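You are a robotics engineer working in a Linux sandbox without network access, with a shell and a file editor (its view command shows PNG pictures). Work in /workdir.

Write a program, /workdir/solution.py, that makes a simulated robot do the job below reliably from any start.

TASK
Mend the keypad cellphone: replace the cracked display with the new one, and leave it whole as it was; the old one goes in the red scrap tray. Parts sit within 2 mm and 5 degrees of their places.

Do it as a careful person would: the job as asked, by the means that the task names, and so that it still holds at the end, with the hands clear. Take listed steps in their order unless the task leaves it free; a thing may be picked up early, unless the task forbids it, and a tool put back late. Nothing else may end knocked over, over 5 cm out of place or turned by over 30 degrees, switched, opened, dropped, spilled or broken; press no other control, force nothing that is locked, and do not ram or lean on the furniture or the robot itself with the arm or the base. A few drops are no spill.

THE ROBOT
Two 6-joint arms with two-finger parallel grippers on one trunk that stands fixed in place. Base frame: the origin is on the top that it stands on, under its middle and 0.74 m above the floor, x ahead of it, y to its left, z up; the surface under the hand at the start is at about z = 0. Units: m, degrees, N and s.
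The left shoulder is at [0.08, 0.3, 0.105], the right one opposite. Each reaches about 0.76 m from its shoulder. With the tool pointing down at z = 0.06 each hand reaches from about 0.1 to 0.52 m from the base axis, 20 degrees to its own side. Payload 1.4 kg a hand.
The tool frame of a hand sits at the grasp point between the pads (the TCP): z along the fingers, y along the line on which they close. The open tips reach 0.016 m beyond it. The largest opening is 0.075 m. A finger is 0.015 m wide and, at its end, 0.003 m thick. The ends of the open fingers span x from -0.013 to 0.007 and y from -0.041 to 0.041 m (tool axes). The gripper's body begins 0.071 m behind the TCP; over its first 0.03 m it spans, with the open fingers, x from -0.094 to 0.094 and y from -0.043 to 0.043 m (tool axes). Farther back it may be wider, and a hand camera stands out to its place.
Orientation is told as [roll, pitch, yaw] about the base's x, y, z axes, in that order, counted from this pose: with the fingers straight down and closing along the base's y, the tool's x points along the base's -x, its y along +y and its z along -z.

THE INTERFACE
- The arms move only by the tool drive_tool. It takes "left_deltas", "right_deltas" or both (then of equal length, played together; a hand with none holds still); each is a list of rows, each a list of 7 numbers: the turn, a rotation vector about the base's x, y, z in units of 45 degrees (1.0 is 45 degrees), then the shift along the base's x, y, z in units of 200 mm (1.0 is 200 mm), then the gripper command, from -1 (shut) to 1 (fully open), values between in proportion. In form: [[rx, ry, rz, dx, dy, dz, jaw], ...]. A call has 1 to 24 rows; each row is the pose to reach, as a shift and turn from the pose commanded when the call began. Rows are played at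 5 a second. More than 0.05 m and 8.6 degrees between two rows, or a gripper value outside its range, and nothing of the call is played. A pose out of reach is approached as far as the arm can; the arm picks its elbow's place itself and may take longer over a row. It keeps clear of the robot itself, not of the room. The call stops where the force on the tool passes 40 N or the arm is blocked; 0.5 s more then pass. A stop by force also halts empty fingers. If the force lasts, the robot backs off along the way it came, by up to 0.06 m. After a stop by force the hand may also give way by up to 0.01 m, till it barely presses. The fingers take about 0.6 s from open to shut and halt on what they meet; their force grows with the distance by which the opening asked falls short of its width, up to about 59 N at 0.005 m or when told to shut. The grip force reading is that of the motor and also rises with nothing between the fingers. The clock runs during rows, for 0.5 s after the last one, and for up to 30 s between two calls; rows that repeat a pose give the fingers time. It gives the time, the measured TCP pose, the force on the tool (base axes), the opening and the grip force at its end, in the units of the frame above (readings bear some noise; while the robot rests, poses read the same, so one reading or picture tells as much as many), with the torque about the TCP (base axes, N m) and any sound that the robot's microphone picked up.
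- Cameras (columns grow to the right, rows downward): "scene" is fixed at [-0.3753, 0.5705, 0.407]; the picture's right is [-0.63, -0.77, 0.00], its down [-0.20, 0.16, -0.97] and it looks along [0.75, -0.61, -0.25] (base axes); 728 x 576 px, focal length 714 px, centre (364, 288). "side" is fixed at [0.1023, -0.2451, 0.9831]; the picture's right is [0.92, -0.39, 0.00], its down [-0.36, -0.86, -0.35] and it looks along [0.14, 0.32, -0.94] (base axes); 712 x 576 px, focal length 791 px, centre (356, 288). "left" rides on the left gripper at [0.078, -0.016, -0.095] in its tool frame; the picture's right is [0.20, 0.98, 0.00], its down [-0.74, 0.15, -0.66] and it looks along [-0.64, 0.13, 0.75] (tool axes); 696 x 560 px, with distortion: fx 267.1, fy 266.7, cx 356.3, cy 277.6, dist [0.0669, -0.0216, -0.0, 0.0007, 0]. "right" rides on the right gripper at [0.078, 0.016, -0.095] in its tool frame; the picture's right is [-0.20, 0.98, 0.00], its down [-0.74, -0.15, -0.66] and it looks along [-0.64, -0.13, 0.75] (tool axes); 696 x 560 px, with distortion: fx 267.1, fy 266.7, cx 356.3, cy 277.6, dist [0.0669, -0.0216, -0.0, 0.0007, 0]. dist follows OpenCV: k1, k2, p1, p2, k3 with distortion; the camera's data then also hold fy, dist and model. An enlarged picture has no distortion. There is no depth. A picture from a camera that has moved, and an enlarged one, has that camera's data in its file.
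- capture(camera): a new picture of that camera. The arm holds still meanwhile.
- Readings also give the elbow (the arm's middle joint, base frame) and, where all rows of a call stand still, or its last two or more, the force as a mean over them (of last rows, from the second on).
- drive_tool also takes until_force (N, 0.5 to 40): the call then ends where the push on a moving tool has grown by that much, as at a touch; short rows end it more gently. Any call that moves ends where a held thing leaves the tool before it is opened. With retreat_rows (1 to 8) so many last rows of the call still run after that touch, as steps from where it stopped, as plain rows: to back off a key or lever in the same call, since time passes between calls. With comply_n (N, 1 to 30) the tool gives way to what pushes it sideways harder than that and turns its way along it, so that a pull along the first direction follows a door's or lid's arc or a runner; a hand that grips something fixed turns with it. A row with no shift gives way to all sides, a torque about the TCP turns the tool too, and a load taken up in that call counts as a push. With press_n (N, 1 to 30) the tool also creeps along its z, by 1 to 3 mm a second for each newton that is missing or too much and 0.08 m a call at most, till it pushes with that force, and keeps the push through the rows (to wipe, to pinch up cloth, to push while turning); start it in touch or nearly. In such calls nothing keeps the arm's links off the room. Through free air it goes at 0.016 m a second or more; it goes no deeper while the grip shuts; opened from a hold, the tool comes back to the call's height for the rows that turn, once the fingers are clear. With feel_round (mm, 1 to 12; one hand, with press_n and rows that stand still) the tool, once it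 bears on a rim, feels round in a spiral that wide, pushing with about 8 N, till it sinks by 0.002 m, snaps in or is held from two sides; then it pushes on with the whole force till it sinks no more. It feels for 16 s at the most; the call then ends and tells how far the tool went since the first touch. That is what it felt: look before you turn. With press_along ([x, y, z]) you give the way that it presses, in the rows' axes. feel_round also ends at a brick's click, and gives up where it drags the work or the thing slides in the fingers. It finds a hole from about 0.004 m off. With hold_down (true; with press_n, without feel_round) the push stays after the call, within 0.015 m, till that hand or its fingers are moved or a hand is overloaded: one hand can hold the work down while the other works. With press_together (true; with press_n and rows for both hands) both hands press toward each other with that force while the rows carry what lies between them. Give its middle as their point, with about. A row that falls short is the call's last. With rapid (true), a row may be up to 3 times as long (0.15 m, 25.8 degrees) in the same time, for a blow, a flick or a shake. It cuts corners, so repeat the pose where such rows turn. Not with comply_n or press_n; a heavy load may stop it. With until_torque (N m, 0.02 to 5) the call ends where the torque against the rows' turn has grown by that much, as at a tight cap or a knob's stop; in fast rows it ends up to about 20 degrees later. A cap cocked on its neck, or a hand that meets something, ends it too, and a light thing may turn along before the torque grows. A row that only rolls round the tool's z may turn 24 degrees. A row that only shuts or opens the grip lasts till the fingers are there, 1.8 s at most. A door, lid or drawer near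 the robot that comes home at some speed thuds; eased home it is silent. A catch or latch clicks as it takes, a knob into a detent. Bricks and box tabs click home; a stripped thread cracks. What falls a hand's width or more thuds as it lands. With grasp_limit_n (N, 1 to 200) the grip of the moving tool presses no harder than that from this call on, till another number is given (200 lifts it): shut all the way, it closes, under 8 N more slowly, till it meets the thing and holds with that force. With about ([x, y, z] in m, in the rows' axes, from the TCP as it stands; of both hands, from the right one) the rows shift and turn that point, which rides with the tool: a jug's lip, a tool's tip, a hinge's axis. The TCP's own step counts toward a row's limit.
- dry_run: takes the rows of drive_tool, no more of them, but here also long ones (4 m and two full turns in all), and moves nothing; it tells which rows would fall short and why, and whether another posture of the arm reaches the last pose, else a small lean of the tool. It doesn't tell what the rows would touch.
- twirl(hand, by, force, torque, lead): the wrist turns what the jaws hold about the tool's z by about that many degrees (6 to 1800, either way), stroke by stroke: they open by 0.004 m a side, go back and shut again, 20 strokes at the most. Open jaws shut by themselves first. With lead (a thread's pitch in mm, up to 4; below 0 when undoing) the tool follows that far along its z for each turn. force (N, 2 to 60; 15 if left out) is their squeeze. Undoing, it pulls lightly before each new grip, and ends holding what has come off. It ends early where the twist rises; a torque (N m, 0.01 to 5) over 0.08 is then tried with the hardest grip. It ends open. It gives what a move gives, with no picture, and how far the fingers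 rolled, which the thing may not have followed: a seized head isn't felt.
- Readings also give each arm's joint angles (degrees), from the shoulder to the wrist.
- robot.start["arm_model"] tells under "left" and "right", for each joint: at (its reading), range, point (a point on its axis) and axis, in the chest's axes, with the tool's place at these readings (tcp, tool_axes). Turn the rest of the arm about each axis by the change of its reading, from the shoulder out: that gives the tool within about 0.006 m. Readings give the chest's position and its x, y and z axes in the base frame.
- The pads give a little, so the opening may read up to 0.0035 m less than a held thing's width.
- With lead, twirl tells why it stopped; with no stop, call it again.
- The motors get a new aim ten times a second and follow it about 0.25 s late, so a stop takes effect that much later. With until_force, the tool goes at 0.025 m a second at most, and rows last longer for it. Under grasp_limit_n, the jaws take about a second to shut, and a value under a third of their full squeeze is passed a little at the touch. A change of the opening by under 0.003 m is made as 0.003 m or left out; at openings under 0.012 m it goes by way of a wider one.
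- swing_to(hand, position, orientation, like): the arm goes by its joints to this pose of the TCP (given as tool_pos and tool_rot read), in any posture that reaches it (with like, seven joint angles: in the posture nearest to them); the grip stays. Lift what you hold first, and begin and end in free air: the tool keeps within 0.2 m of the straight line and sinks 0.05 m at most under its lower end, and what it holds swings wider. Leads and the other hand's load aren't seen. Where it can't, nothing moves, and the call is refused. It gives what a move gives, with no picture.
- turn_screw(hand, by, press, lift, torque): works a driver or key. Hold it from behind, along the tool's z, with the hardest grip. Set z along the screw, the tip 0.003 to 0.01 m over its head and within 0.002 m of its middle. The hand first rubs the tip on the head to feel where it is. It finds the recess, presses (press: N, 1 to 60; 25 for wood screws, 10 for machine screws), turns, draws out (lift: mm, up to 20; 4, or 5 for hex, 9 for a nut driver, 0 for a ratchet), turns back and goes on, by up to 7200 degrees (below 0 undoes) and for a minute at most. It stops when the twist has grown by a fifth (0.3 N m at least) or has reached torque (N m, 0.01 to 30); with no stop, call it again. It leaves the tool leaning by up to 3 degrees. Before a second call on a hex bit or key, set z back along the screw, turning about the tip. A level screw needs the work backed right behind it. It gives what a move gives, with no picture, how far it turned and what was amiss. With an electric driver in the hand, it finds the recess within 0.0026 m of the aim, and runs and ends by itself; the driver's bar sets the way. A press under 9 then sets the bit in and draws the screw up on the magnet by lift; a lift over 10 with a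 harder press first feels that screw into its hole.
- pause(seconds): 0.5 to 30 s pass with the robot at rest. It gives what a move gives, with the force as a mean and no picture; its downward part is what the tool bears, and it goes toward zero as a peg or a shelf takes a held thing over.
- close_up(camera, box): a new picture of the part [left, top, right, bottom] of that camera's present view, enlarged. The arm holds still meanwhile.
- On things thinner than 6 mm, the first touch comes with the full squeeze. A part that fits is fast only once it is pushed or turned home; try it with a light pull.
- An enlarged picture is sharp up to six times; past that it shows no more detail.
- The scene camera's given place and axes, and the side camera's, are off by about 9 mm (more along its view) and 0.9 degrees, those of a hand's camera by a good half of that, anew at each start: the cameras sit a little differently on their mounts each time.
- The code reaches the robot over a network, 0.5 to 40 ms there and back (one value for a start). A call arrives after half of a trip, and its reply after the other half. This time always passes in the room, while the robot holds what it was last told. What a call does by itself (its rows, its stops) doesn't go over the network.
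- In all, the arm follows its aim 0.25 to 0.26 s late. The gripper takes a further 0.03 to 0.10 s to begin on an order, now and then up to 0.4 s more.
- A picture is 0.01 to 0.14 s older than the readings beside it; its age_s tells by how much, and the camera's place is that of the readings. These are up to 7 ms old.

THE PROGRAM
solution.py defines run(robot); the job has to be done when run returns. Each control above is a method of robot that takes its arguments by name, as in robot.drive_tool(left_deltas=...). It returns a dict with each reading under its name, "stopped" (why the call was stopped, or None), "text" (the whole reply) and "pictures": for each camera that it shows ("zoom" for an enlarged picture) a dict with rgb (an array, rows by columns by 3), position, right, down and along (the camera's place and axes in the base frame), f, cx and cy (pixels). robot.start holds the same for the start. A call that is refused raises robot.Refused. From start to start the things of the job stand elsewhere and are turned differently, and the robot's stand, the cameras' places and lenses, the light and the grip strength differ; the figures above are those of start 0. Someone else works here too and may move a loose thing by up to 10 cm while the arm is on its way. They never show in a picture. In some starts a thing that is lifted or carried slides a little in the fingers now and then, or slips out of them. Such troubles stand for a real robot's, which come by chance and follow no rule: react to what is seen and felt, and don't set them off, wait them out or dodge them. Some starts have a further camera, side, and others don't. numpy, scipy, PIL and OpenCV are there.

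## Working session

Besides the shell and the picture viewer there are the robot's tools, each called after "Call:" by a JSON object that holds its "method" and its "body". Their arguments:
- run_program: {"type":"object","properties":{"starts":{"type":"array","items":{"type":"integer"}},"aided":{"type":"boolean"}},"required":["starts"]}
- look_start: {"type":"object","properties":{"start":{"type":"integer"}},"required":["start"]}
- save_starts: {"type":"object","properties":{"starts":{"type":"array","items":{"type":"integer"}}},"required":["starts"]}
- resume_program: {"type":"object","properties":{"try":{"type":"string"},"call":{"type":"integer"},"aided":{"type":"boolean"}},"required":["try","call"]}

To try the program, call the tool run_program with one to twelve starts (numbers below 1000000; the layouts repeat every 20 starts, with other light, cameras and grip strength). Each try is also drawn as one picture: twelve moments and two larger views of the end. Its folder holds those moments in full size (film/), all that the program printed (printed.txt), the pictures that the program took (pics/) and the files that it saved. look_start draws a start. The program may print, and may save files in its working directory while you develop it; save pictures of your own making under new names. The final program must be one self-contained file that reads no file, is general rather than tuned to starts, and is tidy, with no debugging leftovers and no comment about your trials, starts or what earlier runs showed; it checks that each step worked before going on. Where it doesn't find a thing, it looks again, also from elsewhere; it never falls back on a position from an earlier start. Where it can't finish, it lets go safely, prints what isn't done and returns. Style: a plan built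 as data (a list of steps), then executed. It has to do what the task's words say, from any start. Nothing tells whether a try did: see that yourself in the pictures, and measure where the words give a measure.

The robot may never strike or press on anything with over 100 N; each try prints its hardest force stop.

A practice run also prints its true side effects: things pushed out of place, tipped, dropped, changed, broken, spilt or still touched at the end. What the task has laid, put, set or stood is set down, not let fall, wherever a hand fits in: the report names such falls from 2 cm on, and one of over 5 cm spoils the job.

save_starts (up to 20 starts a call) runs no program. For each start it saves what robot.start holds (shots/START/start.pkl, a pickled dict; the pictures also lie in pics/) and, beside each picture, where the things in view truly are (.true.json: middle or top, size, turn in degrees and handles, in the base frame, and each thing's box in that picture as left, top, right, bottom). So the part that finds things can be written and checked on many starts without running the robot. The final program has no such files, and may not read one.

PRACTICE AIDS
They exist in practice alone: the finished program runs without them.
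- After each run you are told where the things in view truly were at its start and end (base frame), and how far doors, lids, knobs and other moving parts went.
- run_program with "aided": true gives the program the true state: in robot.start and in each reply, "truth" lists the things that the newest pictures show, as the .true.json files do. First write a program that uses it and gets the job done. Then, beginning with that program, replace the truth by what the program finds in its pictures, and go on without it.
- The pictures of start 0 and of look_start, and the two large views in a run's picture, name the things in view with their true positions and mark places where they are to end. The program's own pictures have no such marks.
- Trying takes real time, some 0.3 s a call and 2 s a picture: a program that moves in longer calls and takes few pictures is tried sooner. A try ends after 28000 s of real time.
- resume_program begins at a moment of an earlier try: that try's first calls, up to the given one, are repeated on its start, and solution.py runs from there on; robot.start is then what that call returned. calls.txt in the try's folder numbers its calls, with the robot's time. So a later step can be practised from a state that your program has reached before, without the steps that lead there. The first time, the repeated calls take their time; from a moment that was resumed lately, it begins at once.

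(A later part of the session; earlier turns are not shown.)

```bash
cd /workdir; cat src/e_things.py src/f_job.py
```

```text
# ----------------------------------------------------------------------------------------- things

@dataclass(eq=False)
class Thing:
    """Something on the bench; its frame is in the middle of its underside, as last seen."""
    name: str
    shape: Shape
    size: tuple
    frame: np.ndarray = None


@dataclass(eq=False)
class Part(Thing):
    """A part of the phone, which is held across its width."""
    seat: np.ndarray = None  # its frame in the phone
    tips: float = 2  # how far above its underside the fingers end
    squeeze: float = 200
    guides: float = 5.5  # how far above its seat it meets what guides it
    hollow: float = 0  # how far it sinks over the ribs
    clicks: bool = False

    @property
    def grip(self):
        return pose(z=self.tips + TIPS) @ DOWN


def phone_parts():
    """The parts in the phone, from the shell upward, and the new display."""
    screen = dict(size=(44, 35, 3.9), seat=pose(18, 0, 23), tips=1.6, squeeze=20, guides=2.3)
    return [
        Part("cracked display", display(new=False), **screen),
        Part("board", board(), (107.7, 42.7, 2.7), seat=pose(z=27), tips=-1.5, squeeze=20, guides=3.7),
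        Part("chassis", chassis(), (112, 47, 12.6), seat=pose(z=24.1), guides=3.7, clicks=True),
        Part("battery", battery(), (53, 34, 5.3), seat=pose(2.5, 0, 31.2), tips=1.2),
        Part("back cover", cover(), (113, 48, 7.2), seat=pose(z=31.2), hollow=6, clicks=True),
    ], Part("new display", display(new=True), **screen)


def clearance(frame, size, other, other_size):
    """The gap between the ground plans of two boxes, along the axis that parts them most."""
    gaps = []
    for first, first_size, second, second_size in ((frame, size, other, other_size), (other, other_size, frame, size)):
        corners = apply(inv(first) @ second, cuboid(second_size))[:, :2]
        gaps += [*np.maximum(corners.min(0), -corners.max(0)) - np.divide(first_size[:2], 2)]
    return max(gaps)


# ----------------------------------------------------------------------------------------- skills

# How far a thing may be from where it is expected: shifts along and turns about its axes.
ROUGH, CLOSE = (10, 10, 10, 4, 4, 8), (3, 3, 3, 1.5, 1.5, 2)
SEEN = 0.55  # the least share of its edges that a thing must show
VIEWPOINTS = {"left": ((5, 270), (-25, 270), (-55, 270)), "right": ((5, 270), (30, 270), (55, 270))}


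class Repair:
    """The arms, what is known of the bench, and the skills that the plan is made of."""

    def __init__(self, robot):
        self.arms = self.left, self.right = Arm(robot, "left"), Arm(robot, "right")
        self.inside, self.new = phone_parts()
        self.parts = {part.name: part for part in (*self.inside, self.new)}
        self.phone = Thing("phone", self.assembly(self.inside), (188, 88, 40))
        self.ribs = Thing("ribbed rest", ribbed_rest(), (150, 220, RIB_TOP))
        self.tray = Thing("scrap tray", scrap_tray(), (130, 100, 25))
        self.stand = Thing("spare part's rest", spare_rest(), (80, 70, 16))
        self.fixtures = [self.phone, self.ribs, self.tray, self.stand]

    @staticmethod
    def assembly(parts):
        return sum((part.shape.placed(part.seat) for part in parts), vice())

    def use(self, arm):
        """Clear the bench for one arm."""
        for other in self.arms:
            if other is not arm:
                other.park()
        return arm

    # Looking

    def view(self, arm, thing, margin):
        """A close view of a thing; it also tells anew how the hand holds its part."""
        points = apply(thing.frame, cuboid(thing.size, margin))
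        if not arm.part:
            return arm.look(points)
        held = arm.tool @ arm.hold
        view = arm.look(np.r_[points, apply(held, cuboid(arm.part.size, 6))])
        fit = view.search(arm.part.shape, held, 12, CLOSE, count=2)
        if fit.share < SEEN:
            raise Trouble(f"the {arm.part.name} is not seen in the hand")
        arm.hold = inv(arm.tool) @ fit.frame
        return view.behind(arm.part.shape.placed(fit.frame))

    def sight(self, arm, thing, span=0):
        """Note where a thing is that lies within a span of where it was."""
        view = self.view(arm, thing, span + 5)
        fit = view.search(thing.shape, thing.frame, span, ROUGH) if span else view.track(thing.shape, thing.frame, CLOSE)
        if fit.share < SEEN or fit.count < 20:
            raise Lost(thing)
        thing.frame = fit.frame

    def scan(self, arm, things, best):
        """Search a whole picture for things, and keep the best fit of each."""
        view = arm.look()
        for thing in things:
            fit = view.search(thing.shape, arm.bench_at(arm.tool @ DOWN), 200, ROUGH)
            if fit.merit > best[thing].merit and abs(fit.frame[2, 3]) < 40 and fit.frame[2, 2] > 0.9:
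                best[thing] = fit

    def find(self, thing):
        """Look for a thing around where it was, and then over the whole bench."""
        best = {thing: Fit(None, 0, 0)}
        arm = min(self.arms, key=lambda arm: norm(arm.tool[:2, 3] - thing.frame[:2, 3]))
        bearing = arm.chain.polar(thing.frame)[0]
        near = [(arm, bearing + aside, 270) for aside in (0, -25, 25) if arm.outward * (bearing + aside) > -65]
        for arm, bearing, radius in near + [(arm, *point) for arm in self.arms for point in VIEWPOINTS[arm.side]]:
            self.use(arm).travel(arm.chain.frame(bearing, radius, 130, yaw=-60 * arm.outward) @ DOWN)
            self.scan(arm, [thing], best)
            if best[thing].merit > 0.65:
                break
        if best[thing].share < SEEN:
            raise Trouble(f"the {thing.name} is not found")
        thing.frame = best[thing].frame

    def survey(self):
        for arm in self.arms:
            arm.move(arm.chain.frame(0, 270, 130) @ DOWN)
            arm.calibrate()
        best = {thing: Fit(None, 0, 0) for thing in self.fixtures}
        self.stand.shape += self.new.shape.placed(pose(z=PEDESTAL_TOP))
        for arm, things in ((self.right, (self.tray, self.stand)), (self.left, (self.phone, self.ribs, self.stand))):
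            for bearing, radius in VIEWPOINTS[arm.side]:
                self.use(arm).move(arm.chain.frame(bearing, radius, 130, yaw=-60 * arm.outward) @ DOWN)
                self.scan(arm, things, best)
        for thing, fit in best.items():
            if fit.share < SEEN:
                raise Trouble(f"the {thing.name} is not found")
            thing.frame = fit.frame
        self.new.frame = self.stand.frame @ pose(z=PEDESTAL_TOP)

    # Places

    def clear(self, part, spot):
        """Whether there is room for a part and the fingers beside it, short of the leaflet and off the mast."""
        room = (part.size[0], part.size[1] + 30, 0)
        corners = apply(spot, cuboid(room))
        loose = [other for other in self.parts.values() if other is not part and other not in self.inside]
        return (corners[:, 0].max() < self.phone.frame[0, 3] + 50 and corners[:, 0].min() > 100
                and norm(spot[:2, 3]) > 170
                and all(clearance(spot, room, thing.frame, thing.size) > 18 for thing in self.fixtures + loose))

    def handy(self, arm, tool):
        return arm.chain.polar(tool)[1] > 170 and arm.chain.reaches(pose(z=25) @ tool, margin=8)

    def free_spot(self, giver, taker):
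        """The nearest clear place on the bench where one hand can lay its part and the other can take it."""
        part, yaw = giver.part, heading(self.phone.frame)
        spots = [(np.hypot(x, y) + abs(turn) / 3, x, y, turn) for x in range(-240, 50, 12) for y in range(-400, 400, 12)
                 for turn in (0, 45, -45, 90, -90, 135, -135, 180)]
        for _, x, y, turn in sorted(spots):
            spot = pose(*self.phone.frame[:2, 3] + (x, y), yaw=yaw + turn)
            if (self.clear(part, spot) and self.handy(giver, spot @ inv(giver.hold))
                    and any(self.handy(taker, spot @ grip) for grip in self.grips(taker, part))):
                return giver.bench_at(spot)
        raise Trouble(f"there is no free place for the {part.name}")

    def grips(self, arm, part):
        return [part.grip] if arm is self.left else [part.grip, HALF_TURN @ part.grip]

    # Handling

    def close_in(self, arm, thing, grip, opening):
        """Bring the open hand to a grip in a thing's frame, looking on the way down."""
        arm.opening = opening
        self.use(arm).travel(thing.frame @ grip)
        before = thing.frame
        self.sight(arm, thing, span=40)
        if abs(wrap(heading(thing.frame) - heading(before))) > 20:
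            raise Trouble(f"the {thing.name} lies turned")
        for height in (25, 10):
            arm.move(thing.frame @ pose(z=height) @ grip)
            self.sight(arm, thing)
        height = 4
        for _ in range(10):
            arm.nudge(thing.frame @ pose(z=height) @ grip)
            self.sight(arm, thing)
            x, y, z, *turn = offset(inv(thing.frame) @ arm.tool @ inv(grip))
            if abs(x) < 2 and abs(y) < 1.5 and norm(turn) < 1.2:
                if abs(z) < 0.5:
                    return
                height = 0

    def grasp(self, arm, part):
        arm.jaws(0, grasp_limit_n=part.squeeze)
        if abs(arm.gap + 1 - part.size[1]) > 3:
            raise Lost(part, "was not between the fingers")
        arm.part, arm.hold = part, inv(arm.tool) @ part.frame

    def lift(self, arm):
        part = arm.part
        up = np.r_[part.frame[:3, 2], 0, 0, 0]
        arm.drive([up * height for height in (1, 2, 4, 6, 9, 14, 22, 28, 30)])
        part.frame = arm.tool @ arm.hold
        self.view(arm, part, 6)

    def release(self, arm):
        part, arm.part = arm.part, None
        part.frame = arm.tool @ arm.hold
        arm.jaws(part.size[1] + 10)
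        up = np.r_[part.frame[:3, 2], 0, 0, 0]
        arm.drive([up * height for height in (2, 6, 12, 16, 18)])

    def take_out(self, part):
        arm = self.left
        self.close_in(arm, self.phone, part.seat @ part.grip, part.size[1] + 14)
        arm.learn_level(self.phone.frame)
        part.frame = self.phone.frame @ part.seat
        self.grasp(arm, part)
        self.inside.remove(part)
        self.phone.shape = self.assembly(self.inside)
        self.lift(arm)

    def pick_up(self, part, wanted):
        """Take a part from where it lies: with the wanted hand and grip if that can be, or else with any."""
        ways = [(arm, grip) for arm in self.arms for grip in (part.grip, HALF_TURN @ part.grip)
                if arm.chain.reaches(pose(z=20) @ part.frame @ grip)]
        if not ways:
            raise Trouble(f"the {part.name} lies out of reach")
        arm, grip = max(ways, key=lambda way: (way[0] is wanted and self.suits(*way), -way[0].chain.polar(part.frame)[1]))
        self.close_in(arm, part, grip, part.size[1] + 14)
        self.grasp(arm, part)
        self.lift(arm)

    def suits(self, arm, grip):
        """The left hand needs its camera over the keypad end, to fit a part."""
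        return arm is self.right or grip[0, 0] < 0

    def obtain(self, part, wanted):
        """Get a part into a hand, from wherever it is."""
        for _ in range(6):
            holder = next((arm for arm in self.arms if arm.part is part), None)
            if holder is wanted and self.suits(holder, inv(holder.hold)):
                return
            if holder:
                self.lay(holder, self.free_spot(holder, wanted))
            elif part in self.inside:
                self.take_out(part)
            else:
                self.pick_up(part, wanted)
        raise Trouble(f"the {part.name} cannot be brought to the {wanted.side} hand")

    def lay(self, arm, place, support=None):
        """Set the held part down at a frame on the bench, or at one in the frame of a support."""
        part = arm.part
        if support:
            self.use(arm).travel(support.frame @ place @ inv(arm.hold))
            before = support.frame
            self.sight(arm, support, span=40)
            if abs(wrap(heading(support.frame) - heading(before))) > 90:
                support.frame = support.frame @ HALF_TURN
            arm.move(support.frame @ pose(z=18) @ place @ inv(arm.hold))
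            self.sight(arm, support)
            arm.learn_level(support.frame)
            arm.settle(support.frame @ pose(z=6) @ place @ inv(arm.hold))
        else:
            self.use(arm).travel(place @ inv(arm.hold))
            arm.move(pose(z=18) @ place @ inv(arm.hold))
        if not arm.touch(50):
            raise Trouble(f"the {part.name} meets nothing to stand on")
        self.release(arm)
        self.sight(arm, part, span=10)

    def put_aside(self, part, rank):
        """Lay a part on the row of ribs with this rank from the farthest, or else on the bench."""
        arm = self.left
        self.obtain(part, arm)
        rows = sorted(RIB_ROWS, key=lambda y: -arm.chain.polar(self.ribs.frame @ pose(y=y))[1])
        for y, yaw in itertools.product(rows[rank:rank + 1], (0, 180)):
            place = pose(0, y, RIB_TOP - part.hollow, yaw=yaw)
            if self.handy(arm, self.ribs.frame @ place @ inv(arm.hold)):
                return self.lay(arm, place, self.ribs)
        self.lay(arm, self.free_spot(arm, arm))

    def discard(self, part):
        arm = self.right
        self.obtain(part, arm)
        places = [pose(z=TRAY_FLOOR, yaw=yaw) for yaw in (0, 180)]
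        self.lay(arm, min(places, key=lambda place: abs(
            arm.chain.polar(self.tray.frame @ place @ inv(arm.hold) @ DOWN)[5])), self.tray)

    def put_in(self, part):
        arm, phone = self.left, self.phone
        self.obtain(part, arm)

        def goal(height):
            return phone.frame @ pose(z=height) @ part.seat @ inv(arm.hold)

        def miss():
            self.sight(arm, phone)
            return offset(inv(phone.frame @ part.seat) @ arm.tool @ arm.hold)

        self.use(arm).travel(goal(0))
        self.sight(arm, phone, span=12)
        arm.move(goal(part.guides + 12))
        self.sight(arm, phone)
        height = part.guides + 2
        arm.move(goal(height))
        for _ in range(20):
            x, y, z, roll, pitch, yaw = miss()
            LOG('MISS', f6((x, y, z, roll, pitch, yaw)), arm.force)
            aside = np.hypot(np.hypot(x, y), np.radians(yaw) * part.size[0] / 2)
            if arm.force[2] > 8 or z < 0.2 and arm.force[2] > 4:
                break
            if aside < 0.6 or z < part.guides - 1:
                height = z - 2.5
            arm.nudge(goal(height))
        if part.clicks:
            arm.drive(np.zeros((15, 6)), press_n=25)
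            LOG('MISS', f6(miss()), arm.force)
        self.release(arm)
        view = self.view(arm, phone, 5)
        fit = view.track(part.shape, part.frame, CLOSE)
        base = view.behind(part.shape.placed(fit.frame)).track(phone.shape, phone.frame, CLOSE)
        LOG('SEATED', part.name, f6(offset(inv(base.frame @ part.seat) @ fit.frame)))
        self.inside.append(part)
        phone.shape = self.assembly(self.inside)

    def recover(self, trouble):
        """Get the hands off the bench, and look for what went missing."""
        for arm in self.arms:
            if not arm.part and arm.tool[2, 3] < TRAVEL - 8:
                arm.jaws(arm.gap + 10)
            arm.rise()
        if isinstance(trouble, Lost):
            self.find(trouble.thing)


PLAN = [
    ("survey",),
    ("put_aside", "back cover", 1),
    ("put_aside", "battery", 2),
    ("put_aside", "chassis", 3),
    ("put_aside", "board", 0),
    ("discard", "cracked display"),
    ("put_in", "new display"),
    ("put_in", "board"),
    ("put_in", "chassis"),
    ("put_in", "battery"),
    ("put_in", "back cover"),
]


def run(robot):
    repair = Repair(robot)
    for skill, *details in PLAN:
        for attempt in range(4):
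            try:
                getattr(repair, skill)(*(repair.parts.get(detail, detail) for detail in details))
                break
            except Trouble as trouble:
                repair.recover(trouble)
        else:
            return
    repair.left.park()
```

```bash
cd /workdir; for f in mk.sh debug.py new.py fits.py ev.py servo.py id.py t7.py; do echo "#### $f"; cat dev/$f; done; ls runs | tr '\n' ' '
```

```text
#### mk.sh
#!/bin/bash
cd /workdir; cat src/[a-y]_*.py dev/debug.py "$@" > solution.py; python3 -m py_compile solution.py && wc -l solution.py
#### debug.py


# ---- development only
import pickle, time, sys, traceback, os
np.set_printoptions(precision=2, suppress=True, linewidth=220)
_log = open('log.txt', 'w'); _D = dict(n=0, calls=0, depth=0, R=None, pic=None, truth=None, t=0); _fits = []
def six(T): return np.r_[T[:3, 3], Rotation.from_matrix(T[:3, :3]).as_euler('xyz', degrees=True)]
def f6(v): return '[' + ' '.join(f'{x:.2f}' for x in v) + ']'
def LOG(*a): print(f"{_D['calls']:4d}", *a, file=_log, flush=True)
def _name(shape):
    R = _D['R']
    for t in ([*R.parts.values(), *R.fixtures] if R else []):
        if t.shape is shape: return t.name
    return f'shape{len(shape.points)}'
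class _Robot:
    def __init__(s, robot): s._r = robot; s.start = robot.start; s.Refused = robot.Refused
    def __getattr__(s, k):
        def call(**kw):
            r = getattr(s._r, k)(**kw); _D['calls'] += 1; _D['t'] = r.get('t', _D['t'])
            if r.get('truth'): _D['truth'] = r['truth']
            if k == 'drive_tool':
                side = 'left' if 'left_deltas' in kw else 'right'; rows = kw[side + '_deltas']; last = np.array(rows[-1])
                T = pose(*np.multiply(r[side + '_tool_pos'], 1000), *r[side + '_tool_rot']); R = _D['R']; rel = ''
                if R and R.phone.frame is not None:
                    arm = R.left if side == 'left' else R.right
                    if arm.part is not None and norm(T[:2, 3] - R.phone.frame[:2, 3]) < 40:
                        rel = 'SEAT ' + f6(six(inv(R.phone.frame @ arm.part.seat) @ T @ DOWN @ arm.hold))
                extra = [l for l in r['text'].split('\n') if l and not l.startswith(('left', 'right', 't:', 'chest'))]
                LOG(f"   {side[0]} {len(rows)}x{f6(np.r_[last[3:6] * 200, last[:3] * 45])}", {a: b for a, b in kw.items() if 'deltas' not in a} or '', rel or 'T ' + f6(six(T)),
                    'F', r[side + '_contact_force'], f"gap {r[side + '_finger_gap'] * 1000:.1f}", r['stopped'] or '', extra or '')
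            elif 'pictures' in r and r['pictures']:
                p = list(r['pictures'].values())[0]; _D['pic'] = _D['calls']
                cv2.imwrite(f"q{_D['calls']:04d}.jpg", p['rgb'][:, :, ::-1], [cv2.IMWRITE_JPEG_QUALITY, 97, cv2.IMWRITE_JPEG_SAMPLING_FACTOR, cv2.IMWRITE_JPEG_SAMPLING_FACTOR_444])
                _D['lens'] = {a: b for a, b in p.items() if a != 'rgb'}
            return r
        return call
def _wrap_fit(name):
    plain = getattr(View, name)
    def method(self, shape, guess, *a, **kw):
        _D['depth'] += 1; t0 = time.process_time()
        try: fit = plain(self, shape, guess, *a, **kw)
        finally: _D['depth'] -= 1
        if not _D['depth']:
            LOG(f"  {name} q{_D['pic']} {_name(shape)} {fit.share:.2f}/{fit.count} moved {f6(six(inv(guess) @ fit.frame))} at {f6(six(fit.frame))} {time.process_time() - t0:.1f}s")
            R = _D['R']
            _fits.append(dict(pic=_D['pic'], lens=_D['lens'], camera=self.camera, blinds=self.blinds.solids, name=_name(shape), shape=vars(shape), guess=guess, frame=fit.frame, share=fit.share, count=fit.count, kind=name, args=a, kw=kw,
                              step=_D.get('step'), inside=[p.name for p in R.inside], tools=[x.tool for x in R.arms], held=[x.part and x.part.name for x in R.arms]))
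        return fit
    setattr(View, name, method)
_wrap_fit('track'); _wrap_fit('search')
def _state(R):
    return dict(arms=[{k: (v.name if isinstance(v, Thing) else v) for k, v in vars(a).items() if k not in ('robot', 'chain')} | {'chain': vars(a.chain)} for a in R.arms],
                things={t.name: {k: v for k, v in vars(t).items() if k in ('frame', 'seat')} for t in [*R.parts.values(), *R.fixtures]}, inside=[p.name for p in R.inside])
def _restore(R, S):
    for a, d in zip(R.arms, S['arms']):
        vars(a.chain).update(d.pop('chain')); vars(a).update(d); a.part = R.parts.get(a.part)
    for t in [*R.parts.values(), *R.fixtures]: vars(t).update(S['things'][t.name])
    R.inside = [R.parts[n] for n in S['inside']]; R.phone.shape = R.assembly(R.inside)
def _wrap_skill(name):
    plain = getattr(Repair, name)
    def method(self, *a, **kw):
        top = not _D.get('in'); _D['in'] = _D.get('in', 0) + 1; _D['R'] = self
        text = name + ' ' + ' '.join(getattr(x, 'name', getattr(x, 'side', '')) for x in a if not isinstance(x, np.ndarray))
        if top: _D['step'] = text; pickle.dump(_state(self), open(f"state{_D['calls']}.pkl", 'wb'))
        LOG('==' if top else '--', text, f"t={_D['t']}")
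        try: return plain(self, *a, **kw)
        except Trouble as e:
            if not getattr(e, 'told', 0): e.told = 1; LOG('!!', repr(e)); print(_D['calls'], _D['step'], '!!', e)
            raise
        finally:
            _D['in'] -= 1
            if top and _D['truth']: LOG('truth', '; '.join(f"{t['name']} {(np.array(t['centre']) * 1000).round(1).tolist()} {t.get('yaw')} {t.get('tilt')}" for t in _D['truth'] if t['name'] not in ('leaflet', 'scrap')))
    setattr(Repair, name, method)
for _n in vars(Repair).copy():
    if not _n.startswith('_') and _n not in ('assembly', 'view', 'sight', 'clear', 'handy', 'grips', 'use', 'suits', 'scan'): _wrap_skill(_n)
_run = run
def run(robot):
    t0 = time.process_time()
    try:
        RESUME = globals().get('RESUME')
        if RESUME:
            S = pickle.load(open(RESUME[0], 'rb')); _D['calls'] = int(RESUME[0].split('state')[-1][:-4])
            robot.start = {**pickle.load(open('/workdir/shots/0/start.pkl', 'rb')), **{k: v for k, v in robot.start.items() if k != 'pictures'}}
            init = Repair.__init__
            def again(self, r): init(self, r); _restore(self, S)
            Repair.__init__ = again; del PLAN[:RESUME[1]]
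        _run(_Robot(robot))
    except Exception as e:
        LOG(traceback.format_exc()); print('FAILED', _D['calls'], _D.get('step'), repr(e))
    pickle.dump(_fits, open('fits.pkl', 'wb')); print(f"calls {_D['calls']} t {_D['t']} cpu {time.process_time() - t0:.0f}")
#### new.py
import sys,pickle,glob,json,time; sys.path.insert(0,'/workdir/dev')
for f in sorted(glob.glob('/workdir/src/[a-y]_*.py')): exec(open(f).read())
from mont import mont
exec(open('/workdir/dev/plot.py').read())
np.set_printoptions(precision=2,suppress=True,linewidth=220)
def six(T): return np.r_[T[:3,3],Rotation.from_matrix(T[:3,:3]).as_euler('xyz',degrees=True)]
def gam(im,g=0.6): return (255*(im/255.)**g).astype(np.uint8)
def rgbof(v): return np.clip(np.exp(v.log)-12,0,255).astype(np.uint8)
def draw(v,items,up=2,g=0.7,crop=True):
    im=cv2.resize(gam(rgbof(v),g)[:,:,::-1],None,fx=up,fy=up,interpolation=cv2.INTER_CUBIC); allp=[]
    for it in items:
        m,T=it[:2]; u=it[2] if len(it)>2 else v; i=u.visible(m,T)
        if len(i)==0: continue
        tg,n,w=u.edges(m,T,i,2); uv=u.project(apply(T,m.points[i])); allp+=list(uv)
        for p,ww,t in zip(uv,w,tg): cv2.circle(im,tuple(np.round(((p+.5)*up-.5)*16).astype(int)),20,(0,255,0) if ww>0 and norm(t-p)<.9 else (255,0,255),-1,cv2.LINE_AA,4)
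    if crop and allp:
        a=np.maximum((np.min(allp,0)-12)*up,0).astype(int); b=((np.max(allp,0)+12)*up).astype(int); im=im[a[1]:b[1],a[0]:b[0]]
    return im
def rectify(v,T,z,xr,yr,ppm=6,grid=10):
    X,Y=np.meshgrid(np.arange(xr[0],xr[1],1/ppm),np.arange(yr[1],yr[0],-1/ppm)); im=gam(v.sample(rgbof(v),v.project(apply(T,np.stack([X,Y,X*0+z],-1)))),.6)[:,:,::-1].copy(); o=im.copy()
    for x in range(int(np.ceil(xr[0]/grid))*grid,int(xr[1])+1,grid):
        u=int(round((x-xr[0])*ppm)); cv2.line(o,(u,0),(u,im.shape[0]),(0,255,255),1); cv2.putText(im,str(x),(u+2,12),0,0.4,(0,255,255),1)
    for y in range(int(np.ceil(yr[0]/grid))*grid,int(yr[1])+1,grid):
        u=int(round((yr[1]-y)*ppm)); cv2.line(o,(0,u),(im.shape[1],u),(0,255,255),1); cv2.putText(im,str(y),(2,u-2),0,0.4,(0,255,255),1)
    return cv2.addWeighted(im,0.75,o,0.25,0)
#### fits.py
#!/usr/bin/env python3
# usage: fits.py RUN cols width pic[:name]...   draws the recorded fits
exec(open('/workdir/dev/new.py').read())
def load(run): return pickle.load(open(f'/workdir/runs/{run}/fits.pkl','rb'))
def view_of(run,f):
    im=cv2.imread(f"/workdir/runs/{run}/q{f['pic']:04d}.jpg")[:,:,::-1]; b=Shape(); b.solids=f['blinds']
    return View({**f['lens'],'rgb':im},f['camera'],b)
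def shape_of(f): s=Shape(); vars(s).update(f['shape']); return s
if __name__=='__main__':
    ims=[]; run=None
    for a in sys.argv[3:]:
        if '_start' in a: run=a; F=load(run); continue
        pic,_,name=a.partition(':'); fs=[f for f in F if f['pic']==int(pic) and name in f['name']]
        ims.append(draw(view_of(run,fs[0]),[(shape_of(f),f['frame'],view_of(run,f)) for f in fs],crop=bool(name)))
    import os; os.path.exists('/workdir/v/a.png') and os.remove('/workdir/v/a.png')
    mont('/workdir/v/a.png',int(sys.argv[1]),int(sys.argv[2]),ims)
#### ev.py
exec(open('/workdir/dev/fits.py').read().split("if __name__")[0])
def parts():
    P,new=phone_parts(); return {p.name:p for p in P+[new]}
def phone_cases(runs,every=1):
    for run in runs:
        F=load(run)
        for f in [f for f in F if f['name']=='phone' and f['lens'].get('dist') is None][::every]:
            if (inv(f['frame'])@f['tools'][0])[2,3]<70: yield run,f
def s6(v): return ' '.join(f'{x:5.2f}' for x in v)
#### servo.py
exec(open('/workdir/dev/fits.py').read().split("if __name__")[0])
import re
run,a,b=sys.argv[1],int(sys.argv[2]),int(sys.argv[3])
F=[f for f in load(run) if a<=f['pic']<=b]
cmd={}
for l in open(f'/workdir/runs/{run}/log.txt'):
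    m=re.match(r'\s*(\d+)\s+l \d+x\[([^\]]*)\]',l)
    if m: cmd[int(m[1])]=np.array(m[2].split(),float)
P=[f for f in F if f['name']=='phone']; H={f['pic']:f for f in F if f['name']!='phone'}
def s(v): return ' '.join(f'{x:5.2f}' for x in v)
for f,g in zip(P,P[1:]):
    R=f['frame'][:3,:3].T; rot=lambda v:np.r_[R@v[:3],R@v[3:]]
    c=sum(cmd.get(k,np.zeros(6)) for k in range(f['pic'],g['pic']))
    h=six(inv(g['tools'][0]@DOWN)@H[g['pic']]['frame']) if g['pic'] in H else []
    print(g['pic'],'cmd',s(rot(c)),'|read',s(rot(offset(g['tools'][0],f['tools'][0]))),'|vis',s(offset(inv(g['frame'])@g['tools'][0],inv(f['frame'])@f['tools'][0])),f"{g['share']:.2f}",'|hold',s(h))
#### id.py
exec(open('/workdir/dev/new.py').read())
def ik(C,goal,q):
    for _ in range(6):
        F,J=C.forward(q); q=q+np.linalg.solve(J,offset(goal,F))
    return q
ims=[]
for run in sys.argv[1:]:
    out,cv=pickle.load(open(f'runs/{run}/id.pkl','rb')); C=Chain.__new__(Chain); vars(C).update(cv)
    for r in sorted({o['r'] for o in out}):
        for mode in dict.fromkeys(o['mode'] for o in out):
            O=[o for o in out if o['r']==r and o['mode']==mode]; R=pose(yaw=45)[:3,:3]
            E=np.array([offset(o['T'],o['T0'])-o['c'] for o in O]); E=np.c_[E[:,:3]@R.T,E[:,3:]@R.T]
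            q=np.array([np.delete(o['q'],2) for o in O]); Q=np.array([ik(C,o['T'],qq) for o,qq in zip(O,q)]); J=C.forward(Q[0])[1]
            Qc=np.array([np.linalg.solve(J,o['c']) for o in O]); e=Q-Qc; e-=e.mean(0); dq=np.diff(Qc,axis=0)
            print(run[-2:],r,f'{mode:7s}','err sd',E.std(0),'joint sd',e.std(0),'corr w sign',np.array([np.corrcoef(e[1:,j],np.sign(dq[:,j]))[0,1] for j in range(6)]))
            if r==410 and run.endswith('11') and mode in('three','ramp','tiny'):
                ims+=[plot([Qc[:,j]-Qc[:,j].mean(),Q[:,j]-Q[:,j].mean()],w=620,h=200,title=f'{mode} j{j+1}') for j in range(4)]
sheet([ims[i] for i in (0,4,8,1,5,9,2,6,10,3,7,11)],3)
#### t7.py
exec(open('/workdir/dev/env.py').read())
def rr(p,k,r=0,n=4): return rrect(p[k+'0'],p[k+'1'],-p[k+'y'],p[k+'y'],r,n)
PAR=dict(px=94.2,py=43.9,pz=5.7,bx=86.85,by=36.4,br=4,bz=7,jx=70,jy=13,jz=23.5,jb=6.3,
 k0=-50,k1=-8,ky=18,kz=24,dx=-45.3,dp=8,dq=11.5,dr=1.3,sx=56,sy=23.5,sz=24.2,sb=22.2,
 d0=-4,d1=40,dy=17.5,dz=27.2,o1=6,oy=11,y0=-2.5,y1=0.6,yy=9,
 gx=53.5,gy=21,gz=28.4,h0=6,h1=40,hy=15,hz=29.8,i0=-30.5,i1=-4.5,iy=9,iz=29.8,u0=-26.8,u1=-10.6,uy=6,rx=48,ry=14,rr=3,
 l0=-16,l1=20,ly=11,lz=31.3,c0=26,c1=29,cz=31.6,ax=44.2,ay=8.2,ar=4,ex=40.2,ey=-7.8,er=6,az=36.8,tx=54.5,ty=22,tz=36.7,wx=56,wy=23.5,wz=31.2,wb=24.6,
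 b0=-24,b1=24,b2=29,bY=17,bZ=36.8,q0=-20.3,q1=-11.3,q2=-13.3,q3=-4.3,
 vx=56.5,vy=24,vb=31.5,vz=37.9,vlx=44.1,vly=8.1,vlr=4.8,vlz=38.7,vls=3.6)
def holder(p):
    m=Model().line(rrect(-p['px'],p['px'],-p['py'],p['py']),p['pz'],'any',side=-1,step=4)
    for sx in (1,-1):
        for sy in (1,-1): m.line(circle(sx*p['bx'],sy*p['by'],p['br'],8),p['bz'],'any')
    for j,keep in ((rrect(-p['jx'],-56,-p['jy'],p['jy']),(0,1,2)),(rrect(56,p['jx'],-p['jy'],p['jy']),(0,2,3))):
        m.line(j,p['jz'],'blue',keep=keep,side=-1,step=1.5).line(j,p['jb'],'blue',keep=keep,side=1,step=1.5).solid(j,6.3,23.4)
    return m.solid(rrect(74,100,-11,11),6,21).solid(rrect(-50,50,-18,18),6,22)
def shell(p,inside=True):
    o=rrect(-p['sx'],p['sx'],-p['sy'],p['sy'],9)
    m=Model().line(o,p['sz'],'dark',side=-1).line(o,p['sb'],'dark',side=1).solid(rrect(-55.8,55.8,-23.3,23.3,9),22.4,23.2)
    if inside:
        m.line(rr(p,'k',3),p['kz'],'light',keep=(4,9,14,19),step=1.5)
        for i in range(5):
            for j in (-1,0,1):
                if i or not j: m.line(circle(p['dx']+i*p['dp'],j*p['dq'],p['dr'],6),p['kz'],'light')
        for x in (48,-48):
            for y in (14,-14): m.solid(circle(x,y,3.5),23,28)
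    return m
def display(p):
    z=p['dz']; o=rr(p,'d')
    return Model().line(o,z,'light',side=-1,step=1.5).line(rrect(p['d0'],p['o1'],-p['oy'],p['oy']),z,'yellow',keep=(0,2,3),step=1.2).line(rr(p,'y'),z,'light',step=1.2).solid(rrect(-4,40,-17.5,17.5),23.2,27)
def board(p):
    o=rrect(-p['gx'],p['gx'],-p['gy'],p['gy'],7.5)
    m=Model().line(o,p['gz'],'green',side=-1).solid(rrect(-53.5,53.5,-21,21,7.5),27.2,28.1)
    m.line(rr(p,'h'),p['hz'],'light',side=-1,step=1.5).line(rr(p,'i'),p['iz'],'light',side=-1,step=1.5).line(rr(p,'u'),p['iz'],'yellow',step=1.5)
    return m.line(circle(p['rx'],p['ry'],p['rr']),p['gz'],'red').line(circle(-p['rx'],p['ry'],p['rr']),p['gz'],'red')
def chassis(p,bay=True):
    m=Model().line(circle(p['ax'],p['ay'],p['ar'],16),p['az'],'dark').line(circle(p['ex'],p['ey'],p['er'],24),p['az'],'dark')
    if bay:
        m.line(rr(p,'l',1),p['lz'],'light',keep=(4,9,14,19),step=1.5)
        for y in (5,8,11): m.line(rrect(p['c0'],p['c1'],y-.9,y+.9),p['cz'],'yellow',step=1.5)
    o=rrect(-p['wx'],p['wx'],-p['wy'],p['wy'],9); t=rrect(-p['tx'],p['tx'],-p['ty'],p['ty'],7.5,2)
    m.line(o,p['wz'],'any',side=-1).line(o,p['wb'],'light',side=1).solid(rrect(-56,56,-23.5,23.5,9),24.8,31)
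    m.line([t[0],t[1],t[2],(29.7,p['ty'])],p['tz'],'any',side=-1,closed=False).line([(-24.5,p['ty']),*t[3:9],(-24.5,-p['ty'])],p['tz'],'any',side=-1,closed=False).line([(29.7,-p['ty']),*t[9:],t[0]],p['tz'],'any',side=-1,closed=False)
    t=rrect(-54.5,54.5,-22,22,7.5,2)
    m.solid([(-24.5,22),*t[3:9],(-24.5,-22)],31,36.6).solid([t[0],t[1],t[2],(29.5,22),(29.5,-22),*t[9:]],31,36.6)
    for s in (17.4,-22):
        for x in (-24.5,19): m.solid(rrect(x,x+10,s,s+4.6),31,36.5)
    return m
def battery(p):
    z=p['bZ']; m=Model().line(rrect(p['b0'],p['b1'],-p['bY'],p['bY']),z,'light',side=-1,keep=(0,1,2),step=1.5).line(rrect(p['b0'],p['b1'],-p['bY'],p['bY']),z,'light',keep=(3,),step=1.5)
    m.line(rrect(p['q0'],p['q1'],p['q2'],p['q3']),z,'dark',keep=(1,2),step=1)
    for y in (5,8,11): m.line(rrect(p['c0'],p['c1'],y-.9,y+.9),z,'yellow',step=1.5)
    return m.solid(rrect(-24,29,-17,17),31.3,36.6)
def cover(p):
    o=rrect(-p['vx'],p['vx'],-p['vy'],p['vy'],9.5)
    m=Model().line(o,p['vb'],'red',side=1).line(o,p['vz'],'red',side=-1).solid(rrect(-56.5,56.5,-24,24,9.5),31.5,37.9)
    return m.line(circle(p['vlx'],p['vly'],p['vlr']),p['vlz'],'blue')
def blind(m): b=Model(); b.solids=m.solids; return b
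def make(p):
    h=holder(p); s=shell(p,False)
    return dict(e=h+shell(p)+display(p),d=h+s+board(p),c=h+s+chassis(p),b=h+s+chassis(p,False)+battery(p),v=h+s+blind(chassis(p,False))+cover(p))
if __name__=='__main__':
    M=make(PAR); obs=[]
    guess=[pose((355.05,142.47,-1.43),(2.35,-3.65,-90.8)),pose((355.7,144.87,1.5),(2.9,-3.6,-90.9)),pose((356,144.5,2.2),(3,-3,-91.1)),pose((359.2,151,-2.2),(4.,-2.2,-90.7)),pose((357.6,148.1,2),(4,-2.5,-90.8)),pose((358.8,153.3,3.1),(2.8,-1.9,-90.6))]
    for pre,R in (('e','008'),('d','007'),('c','007'),('b','006')):
        for k in range(6):
            v=loadh(f'runs/{R}_start6/{pre}{k}')
            H,q=track(v,M[pre],guess[k],(16,12,8,5,3,2,2),v.occ,sig=(5,5,5,.02,.02,.02)); print(pre,k,six(H),round(q['frac'],2),round(q['rms'],2),six(v.T@inv(DOWN))); obs.append([v,pre,H,v.occ])
    fixed='dz d0 d1 oy vx vy vb vz vlx vly vlr vlz vls b2'.split()
    par=PAR
    for it in range(2): par=bundle(make,par,[k for k in PAR if k not in fixed],obs,reaches=(3,2))
    for o in obs: print(o[1],six(o[2]@pose((0,0,25))))
    pickle.dump((par,[(o[0].z,o[1],o[2]) for o in obs]),open('v/obs7.pkl','wb'))
    M=make(par); mont('v/a.png',4,480,[draw(obs[i][0],[(M[obs[i][1]],obs[i][2],obs[i][3])]) for i in (1,7,13,19,3,9,15,21)])
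002_start6 003_start6 004_start6 005_start6 006_start6 007_start6 008_start6 009_start6 010_start0 010_start1 010_start10 010_start11 010_start12 010_start14 010_start16 010_start2 010_start3 010_start4 010_start7 010_start9 011_start13 011_start15 011_start17 011_start19 011_start5 011_start8 012_start0 012_start11 012_start6 013_start0 013_start11 013_start13 013_start6 014_start11 014_start13 
```

```bash
cd /workdir; ls runs/013_start0 | head -30; ls runs/013_start0/film; head -c 1500 runs/013_start0/calls.txt; ls runs/013_start0/pics | head
```

```text
calls.txt
film
film.png
fits.pkl
log.txt
pics
printed.txt
q0002.jpg
q0004.jpg
q0007.jpg
q0009.jpg
q0011.jpg
q0014.jpg
q0016.jpg
q0018.jpg
q0020.jpg
q0022.jpg
q0024.jpg
q0026.jpg
q0028.jpg
q0031.jpg
q0034.jpg
q0036.jpg
q0041.jpg
q0045.jpg
q0047.jpg
q0049.jpg
q0051.jpg
q0053.jpg
q0056.jpg
00_0s.png
01_26s.png
02_68s.png
03_92s.png
04_122s.png
05_171s.png
06_214s.png
07_296s.png
08_369s.png
09_456s.png
10_632s.png
11_671s.png
1 1.8 s drive_tool
2 1.8 s close_up
3 3.6 s drive_tool
4 3.6 s close_up
5 6.7 s drive_tool
6 10.5 s drive_tool
7 10.5 s capture
8 13.3 s drive_tool
9 13.3 s capture
10 16.1 s drive_tool
11 16.1 s capture
12 20.5 s drive_tool
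13 22.0 s drive_tool
14 22.0 s capture
15 25.9 s drive_tool
16 26.0 s capture
17 30.0 s drive_tool
18 30.0 s capture
19 33.7 s drive_tool
20 33.7 s close_up
21 36.1 s drive_tool
22 36.1 s close_up
23 37.7 s drive_tool
24 37.7 s close_up
25 38.9 s drive_tool
26 38.9 s close_up
27 40.1 s drive_tool
28 40.1 s close_up
29 41.5 s drive_tool
30 43.9 s drive_tool
31 43.9 s close_up
32 49.4 s drive_tool
33 52.7 s drive_tool
34 52.7 s close_up
35 54.7 s drive_tool
36 54.8 s close_up
37 56.4 s drive_tool
38 58.5 s drive_tool
39 59.8 s drive_tool
40 61.3 s drive_tool
41 61.3 s close_up
42 63.0 s drive_tool
43 68.4 s drive_tool
44 71.9 s drive_tool
45 71.9 s close_up
46 74.3 s drive_tool
47 74.3 s close_up
48 75.9 s drive_tool
49 75.9 s close_up
50 77.1 s drive_tool
51 77.2 s close_up
52 78.3 s drive_tool
53 78.4 s close_up
54 79.8 s drive_tool
55 82.1 s drive_tool
56 82.1 s close_up
57 86.2 s drive_tool
58 86.2 s close_up
59 88.3 s drive_tool
60 88.3 s close_up
61 90.0 s drive_tool
62 91.9 s drive_tool
63 93.2 s drive_tool
64 94.7 s drive_tool
65 94.7 s close_up
66 96.5 s drive_tool
67 100.4 s drive_tool
68 100.4 s close_up
69 102.7 s drive_tool
70 102.8 s close_up
71 104.3 s drive_tool
72 104.3 s close_up
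73 105.5 s drive_tool
74 105.6 s close_up
75 106.8 s drive_t000_left.json
000_left.png
000_right.json
000_right.png
000_scene.json
000_scene.png
000_side.json
000_side.png
002_zoom.json
002_zoom.png
```

```bash
cd /workdir; grep -n "==\|!!\|SEATED\|truth" runs/013_start11/log.txt | cut -c1-330
```

```text
1:   0 == survey  t=0
29:  18 truth new display [285.0, -150.0, 14.0] -76.0 0; grey chassis [355.0, 10.0, 31.0] -90.0 0; red back cover [355.0, 10.0, 35.0] -90.0 0; red scrap tray [415.0, -220.0, 13.0] -90.0 0; spare part rest [285.0, -150.0, 6.0] -76.0 0; ribbed parts rest [350.0, 235.0, 6.0] -90.0 0
30:  18 == put_aside back cover  t=30.6
64:  42 truth new display [285.0, -150.0, 14.0] -76.0 0; grey chassis [355.0, 10.0, 31.0] -90.0 0; red back cover [350.0, 236.0, 10.0] -90.0 0; ribbed parts rest [350.0, 235.0, 6.0] -90.0 0; red scrap tray [415.0, -220.0, 13.0] -90.0 0; spare part rest [285.0, -150.0, 6.0] -76.0 0
65:  42 == put_aside battery  t=59.3
108:  75 truth new display [285.0, -150.0, 14.0] -76.0 0; white battery [275.0, 236.0, 15.0] -91.0 0; grey chassis [355.0, 10.0, 31.0] -90.0 0; red back cover [350.0, 236.0, 10.0] -90.0 0; ribbed parts rest [350.0, 235.0, 6.0] -90.0 0; red scrap tray [415.0, -220.0, 13.0] -90.0 0; spare part rest [285.0, -150.0, 6.0] -76.0 0
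109:  75 == put_aside chassis  t=93.7
155: 112 truth new display [285.0, -150.0, 14.0] -76.0 0; long green board [355.0, 10.0, 29.0] -90.0 0; grey chassis [250.0, 4.0, 6.0] -90.0 0; red back cover [350.0, 236.0, 10.0] -90.0 0; cracked display [355.0, -8.0, 25.0] -90.0 0; spare part rest [285.0, -150.0, 6.0] -76.0 0; red scrap tray [415.0, -220.0, 13.0] -90.0 0; ribb
156: 112 == put_aside board  t=132.9
201: 147 truth new display [285.0, -150.0, 14.0] -76.0 0; long green board [425.0, 237.0, 13.0] -90.0 0; grey chassis [250.0, 4.0, 6.0] -90.0 0; red back cover [350.0, 236.0, 10.0] -90.0 0; ribbed parts rest [350.0, 235.0, 6.0] -90.0 0; red scrap tray [415.0, -220.0, 13.0] -90.0 0; spare part rest [285.0, -150.0, 6.0] -76.0 0
202: 147 == discard cracked display t=169.6
283: 211 truth new display [285.0, -150.0, 14.0] -76.0 0; grey chassis [250.0, 4.0, 6.0] -90.0 0; red back cover [350.0, 236.0, 10.0] -90.0 0; cracked display [415.0, -219.0, 6.0] -90.0 0; red scrap tray [415.0, -220.0, 13.0] -90.0 0; spare part rest [285.0, -150.0, 6.0] -76.0 0; ribbed parts rest [350.0, 235.0, 6.0] -90.0 0
284: 211 == put_in new display t=249.0
343: 257 !! Lost('the new display slipped from the fingers')
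344: 257 truth new display [260.0, 50.0, 14.0] -58.0 0; grey chassis [250.0, 3.0, 6.0] -91.0 0; red back cover [350.0, 236.0, 10.0] -90.0 0; spare part rest [285.0, -150.0, 6.0] -76.0 0; red scrap tray [415.0, -220.0, 13.0] -90.0 0; ribbed parts rest [350.0, 235.0, 6.0] -90.0 0
345: 257 == recover  t=313.9
349: 259 truth new display [260.0, 50.0, 14.0] -58.0 0; grey chassis [250.0, 3.0, 6.0] -91.0 0; red back cover [350.0, 236.0, 10.0] -90.0 0; cracked display [415.0, -219.0, 6.0] -90.0 0; red scrap tray [415.0, -220.0, 13.0] -90.0 0; ribbed parts rest [350.0, 235.0, 6.0] -90.0 0; spare part rest [285.0, -150.0, 6.0] -76.0 0
350: 259 == put_in new display t=316.2
433: 306 SEATED new display [-0.41 -0.29 0.55 0.19 0.07 -0.32]
434: 306 truth new display [355.0, -8.0, 25.0] -90.0 0; grey chassis [250.0, 3.0, 6.0] -91.0 0; red back cover [350.0, 236.0, 10.0] -90.0 0; cracked display [415.0, -219.0, 6.0] -90.0 0; spare part rest [285.0, -150.0, 6.0] -76.0 0; red scrap tray [415.0, -220.0, 13.0] -90.0 0; ribbed parts rest [350.0, 235.0, 6.0] -90.0 0
435: 306 == put_in board t=363.0
527: 364 SEATED board [-1.75 0.16 1.48 6.33 0.53 0.06]
528: 364 truth new display [355.0, -8.0, 25.0] -90.0 0; long green board [355.0, 10.0, 29.0] -90.0 0; grey chassis [250.0, 3.0, 6.0] -91.0 0; red back cover [350.0, 236.0, 10.0] -90.0 0; cracked display [415.0, -219.0, 6.0] -90.0 0; spare part rest [285.0, -150.0, 6.0] -76.0 0; red scrap tray [415.0, -220.0, 13.0] -90.0 0; ribbe
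529: 364 == put_in chassis t=415.4
579: 395 !! Lost('the phone is not where it was')
580: 395 truth new display [355.0, -8.0, 25.0] -90.0 0; grey chassis [355.0, 10.0, 31.0] -90.0 0; red back cover [350.0, 236.0, 10.0] -90.0 0; cracked display [415.0, -219.0, 6.0] -90.0 0; spare part rest [285.0, -150.0, 6.0] -76.0 0; red scrap tray [415.0, -220.0, 13.0] -90.0 0; ribbed parts rest [350.0, 235.0, 6.0] -90.0 0
581: 395 == recover  t=448.2
587: 399 truth new display [355.0, -8.0, 25.0] -90.0 0; long green board [355.0, 10.0, 29.0] -90.0 0; white battery [275.0, 236.0, 15.0] -91.0 0; grey chassis [251.0, 106.0, 117.0] -103.0 2; red back cover [350.0, 236.0, 10.0] -90.0 0; red scrap tray [415.0, -220.0, 13.0] -90.0 0; ribbed parts rest [350.0, 235.0, 6.0] -90.0 0; s
588: 399 == put_in chassis t=454.1
627: 419 !! Lost('the phone is not where it was')
628: 419 truth new display [355.0, -8.0, 25.0] -90.0 0; long green board [355.0, 10.0, 29.0] -90.0 0; white battery [275.0, 236.0, 15.0] -91.0 0; grey chassis [355.0, 10.0, 31.0] -90.0 0; red back cover [350.0, 236.0, 10.0] -90.0 0; spare part rest [285.0, -150.0, 6.0] -76.0 0; red scrap tray [415.0, -220.0, 13.0] -90.0 0; ribbe
629: 419 == recover  t=475.6
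635: 423 truth new display [355.0, -8.0, 25.0] -90.0 0; long green board [355.0, 10.0, 29.0] -90.0 0; white battery [275.0, 236.0, 15.0] -91.0 0; grey chassis [251.0, 108.0, 118.0] -103.0 2; red back cover [350.0, 236.0, 10.0] -90.0 0; red scrap tray [415.0, -220.0, 13.0] -90.0 0; ribbed parts rest [350.0, 235.0, 6.0] -90.0 0; s
636: 423 == put_in chassis t=481.5
671: 441 !! Lost('the phone is not where it was')
672: 441 truth new display [355.0, -8.0, 25.0] -90.0 0; long green board [355.0, 10.0, 29.0] -90.0 0; white battery [275.0, 236.0, 15.0] -91.0 0; grey chassis [356.0, 8.0, 37.0] -90.0 0; red back cover [350.0, 236.0, 10.0] -90.0 0; spare part rest [285.0, -150.0, 6.0] -76.0 0; red scrap tray [415.0, -220.0, 13.0] -90.0 0; ribbed
673: 441 == recover  t=499.2
678: 444 truth new display [355.0, -8.0, 25.0] -90.0 0; long green board [355.0, 10.0, 29.0] -90.0 0; white battery [275.0, 236.0, 15.0] -91.0 0; grey chassis [251.0, 105.0, 117.0] -103.0 2; red back cover [350.0, 236.0, 10.0] -90.0 0; red scrap tray [415.0, -220.0, 13.0] -90.0 0; ribbed parts rest [350.0, 235.0, 6.0] -90.0 0; s
679: 444 == put_in chassis t=503.5
718: 464 !! Lost('the phone is not where it was')
719: 464 truth new display [355.0, -8.0, 25.0] -90.0 0; long green board [355.0, 10.0, 29.0] -90.0 0; white battery [275.0, 236.0, 15.0] -91.0 0; grey chassis [355.0, 10.0, 31.0] -90.0 0; red back cover [350.0, 236.0, 10.0] -90.0 0; spare part rest [285.0, -150.0, 6.0] -76.0 0; red scrap tray [415.0, -220.0, 13.0] -90.0 0; ribbe
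720: 464 == recover  t=525.0
726: 468 truth new display [355.0, -8.0, 25.0] -90.0 0; long green board [355.0, 10.0, 29.0] -90.0 0; white battery [275.0, 236.0, 15.0] -91.0 0; grey chassis [252.0, 107.0, 120.0] -103.0 3; red back cover [350.0, 236.0, 10.0] -90.0 0; red scrap tray [415.0, -220.0, 13.0] -90.0 0; ribbed parts rest [350.0, 235.0, 6.0] -90.0 0; s
```

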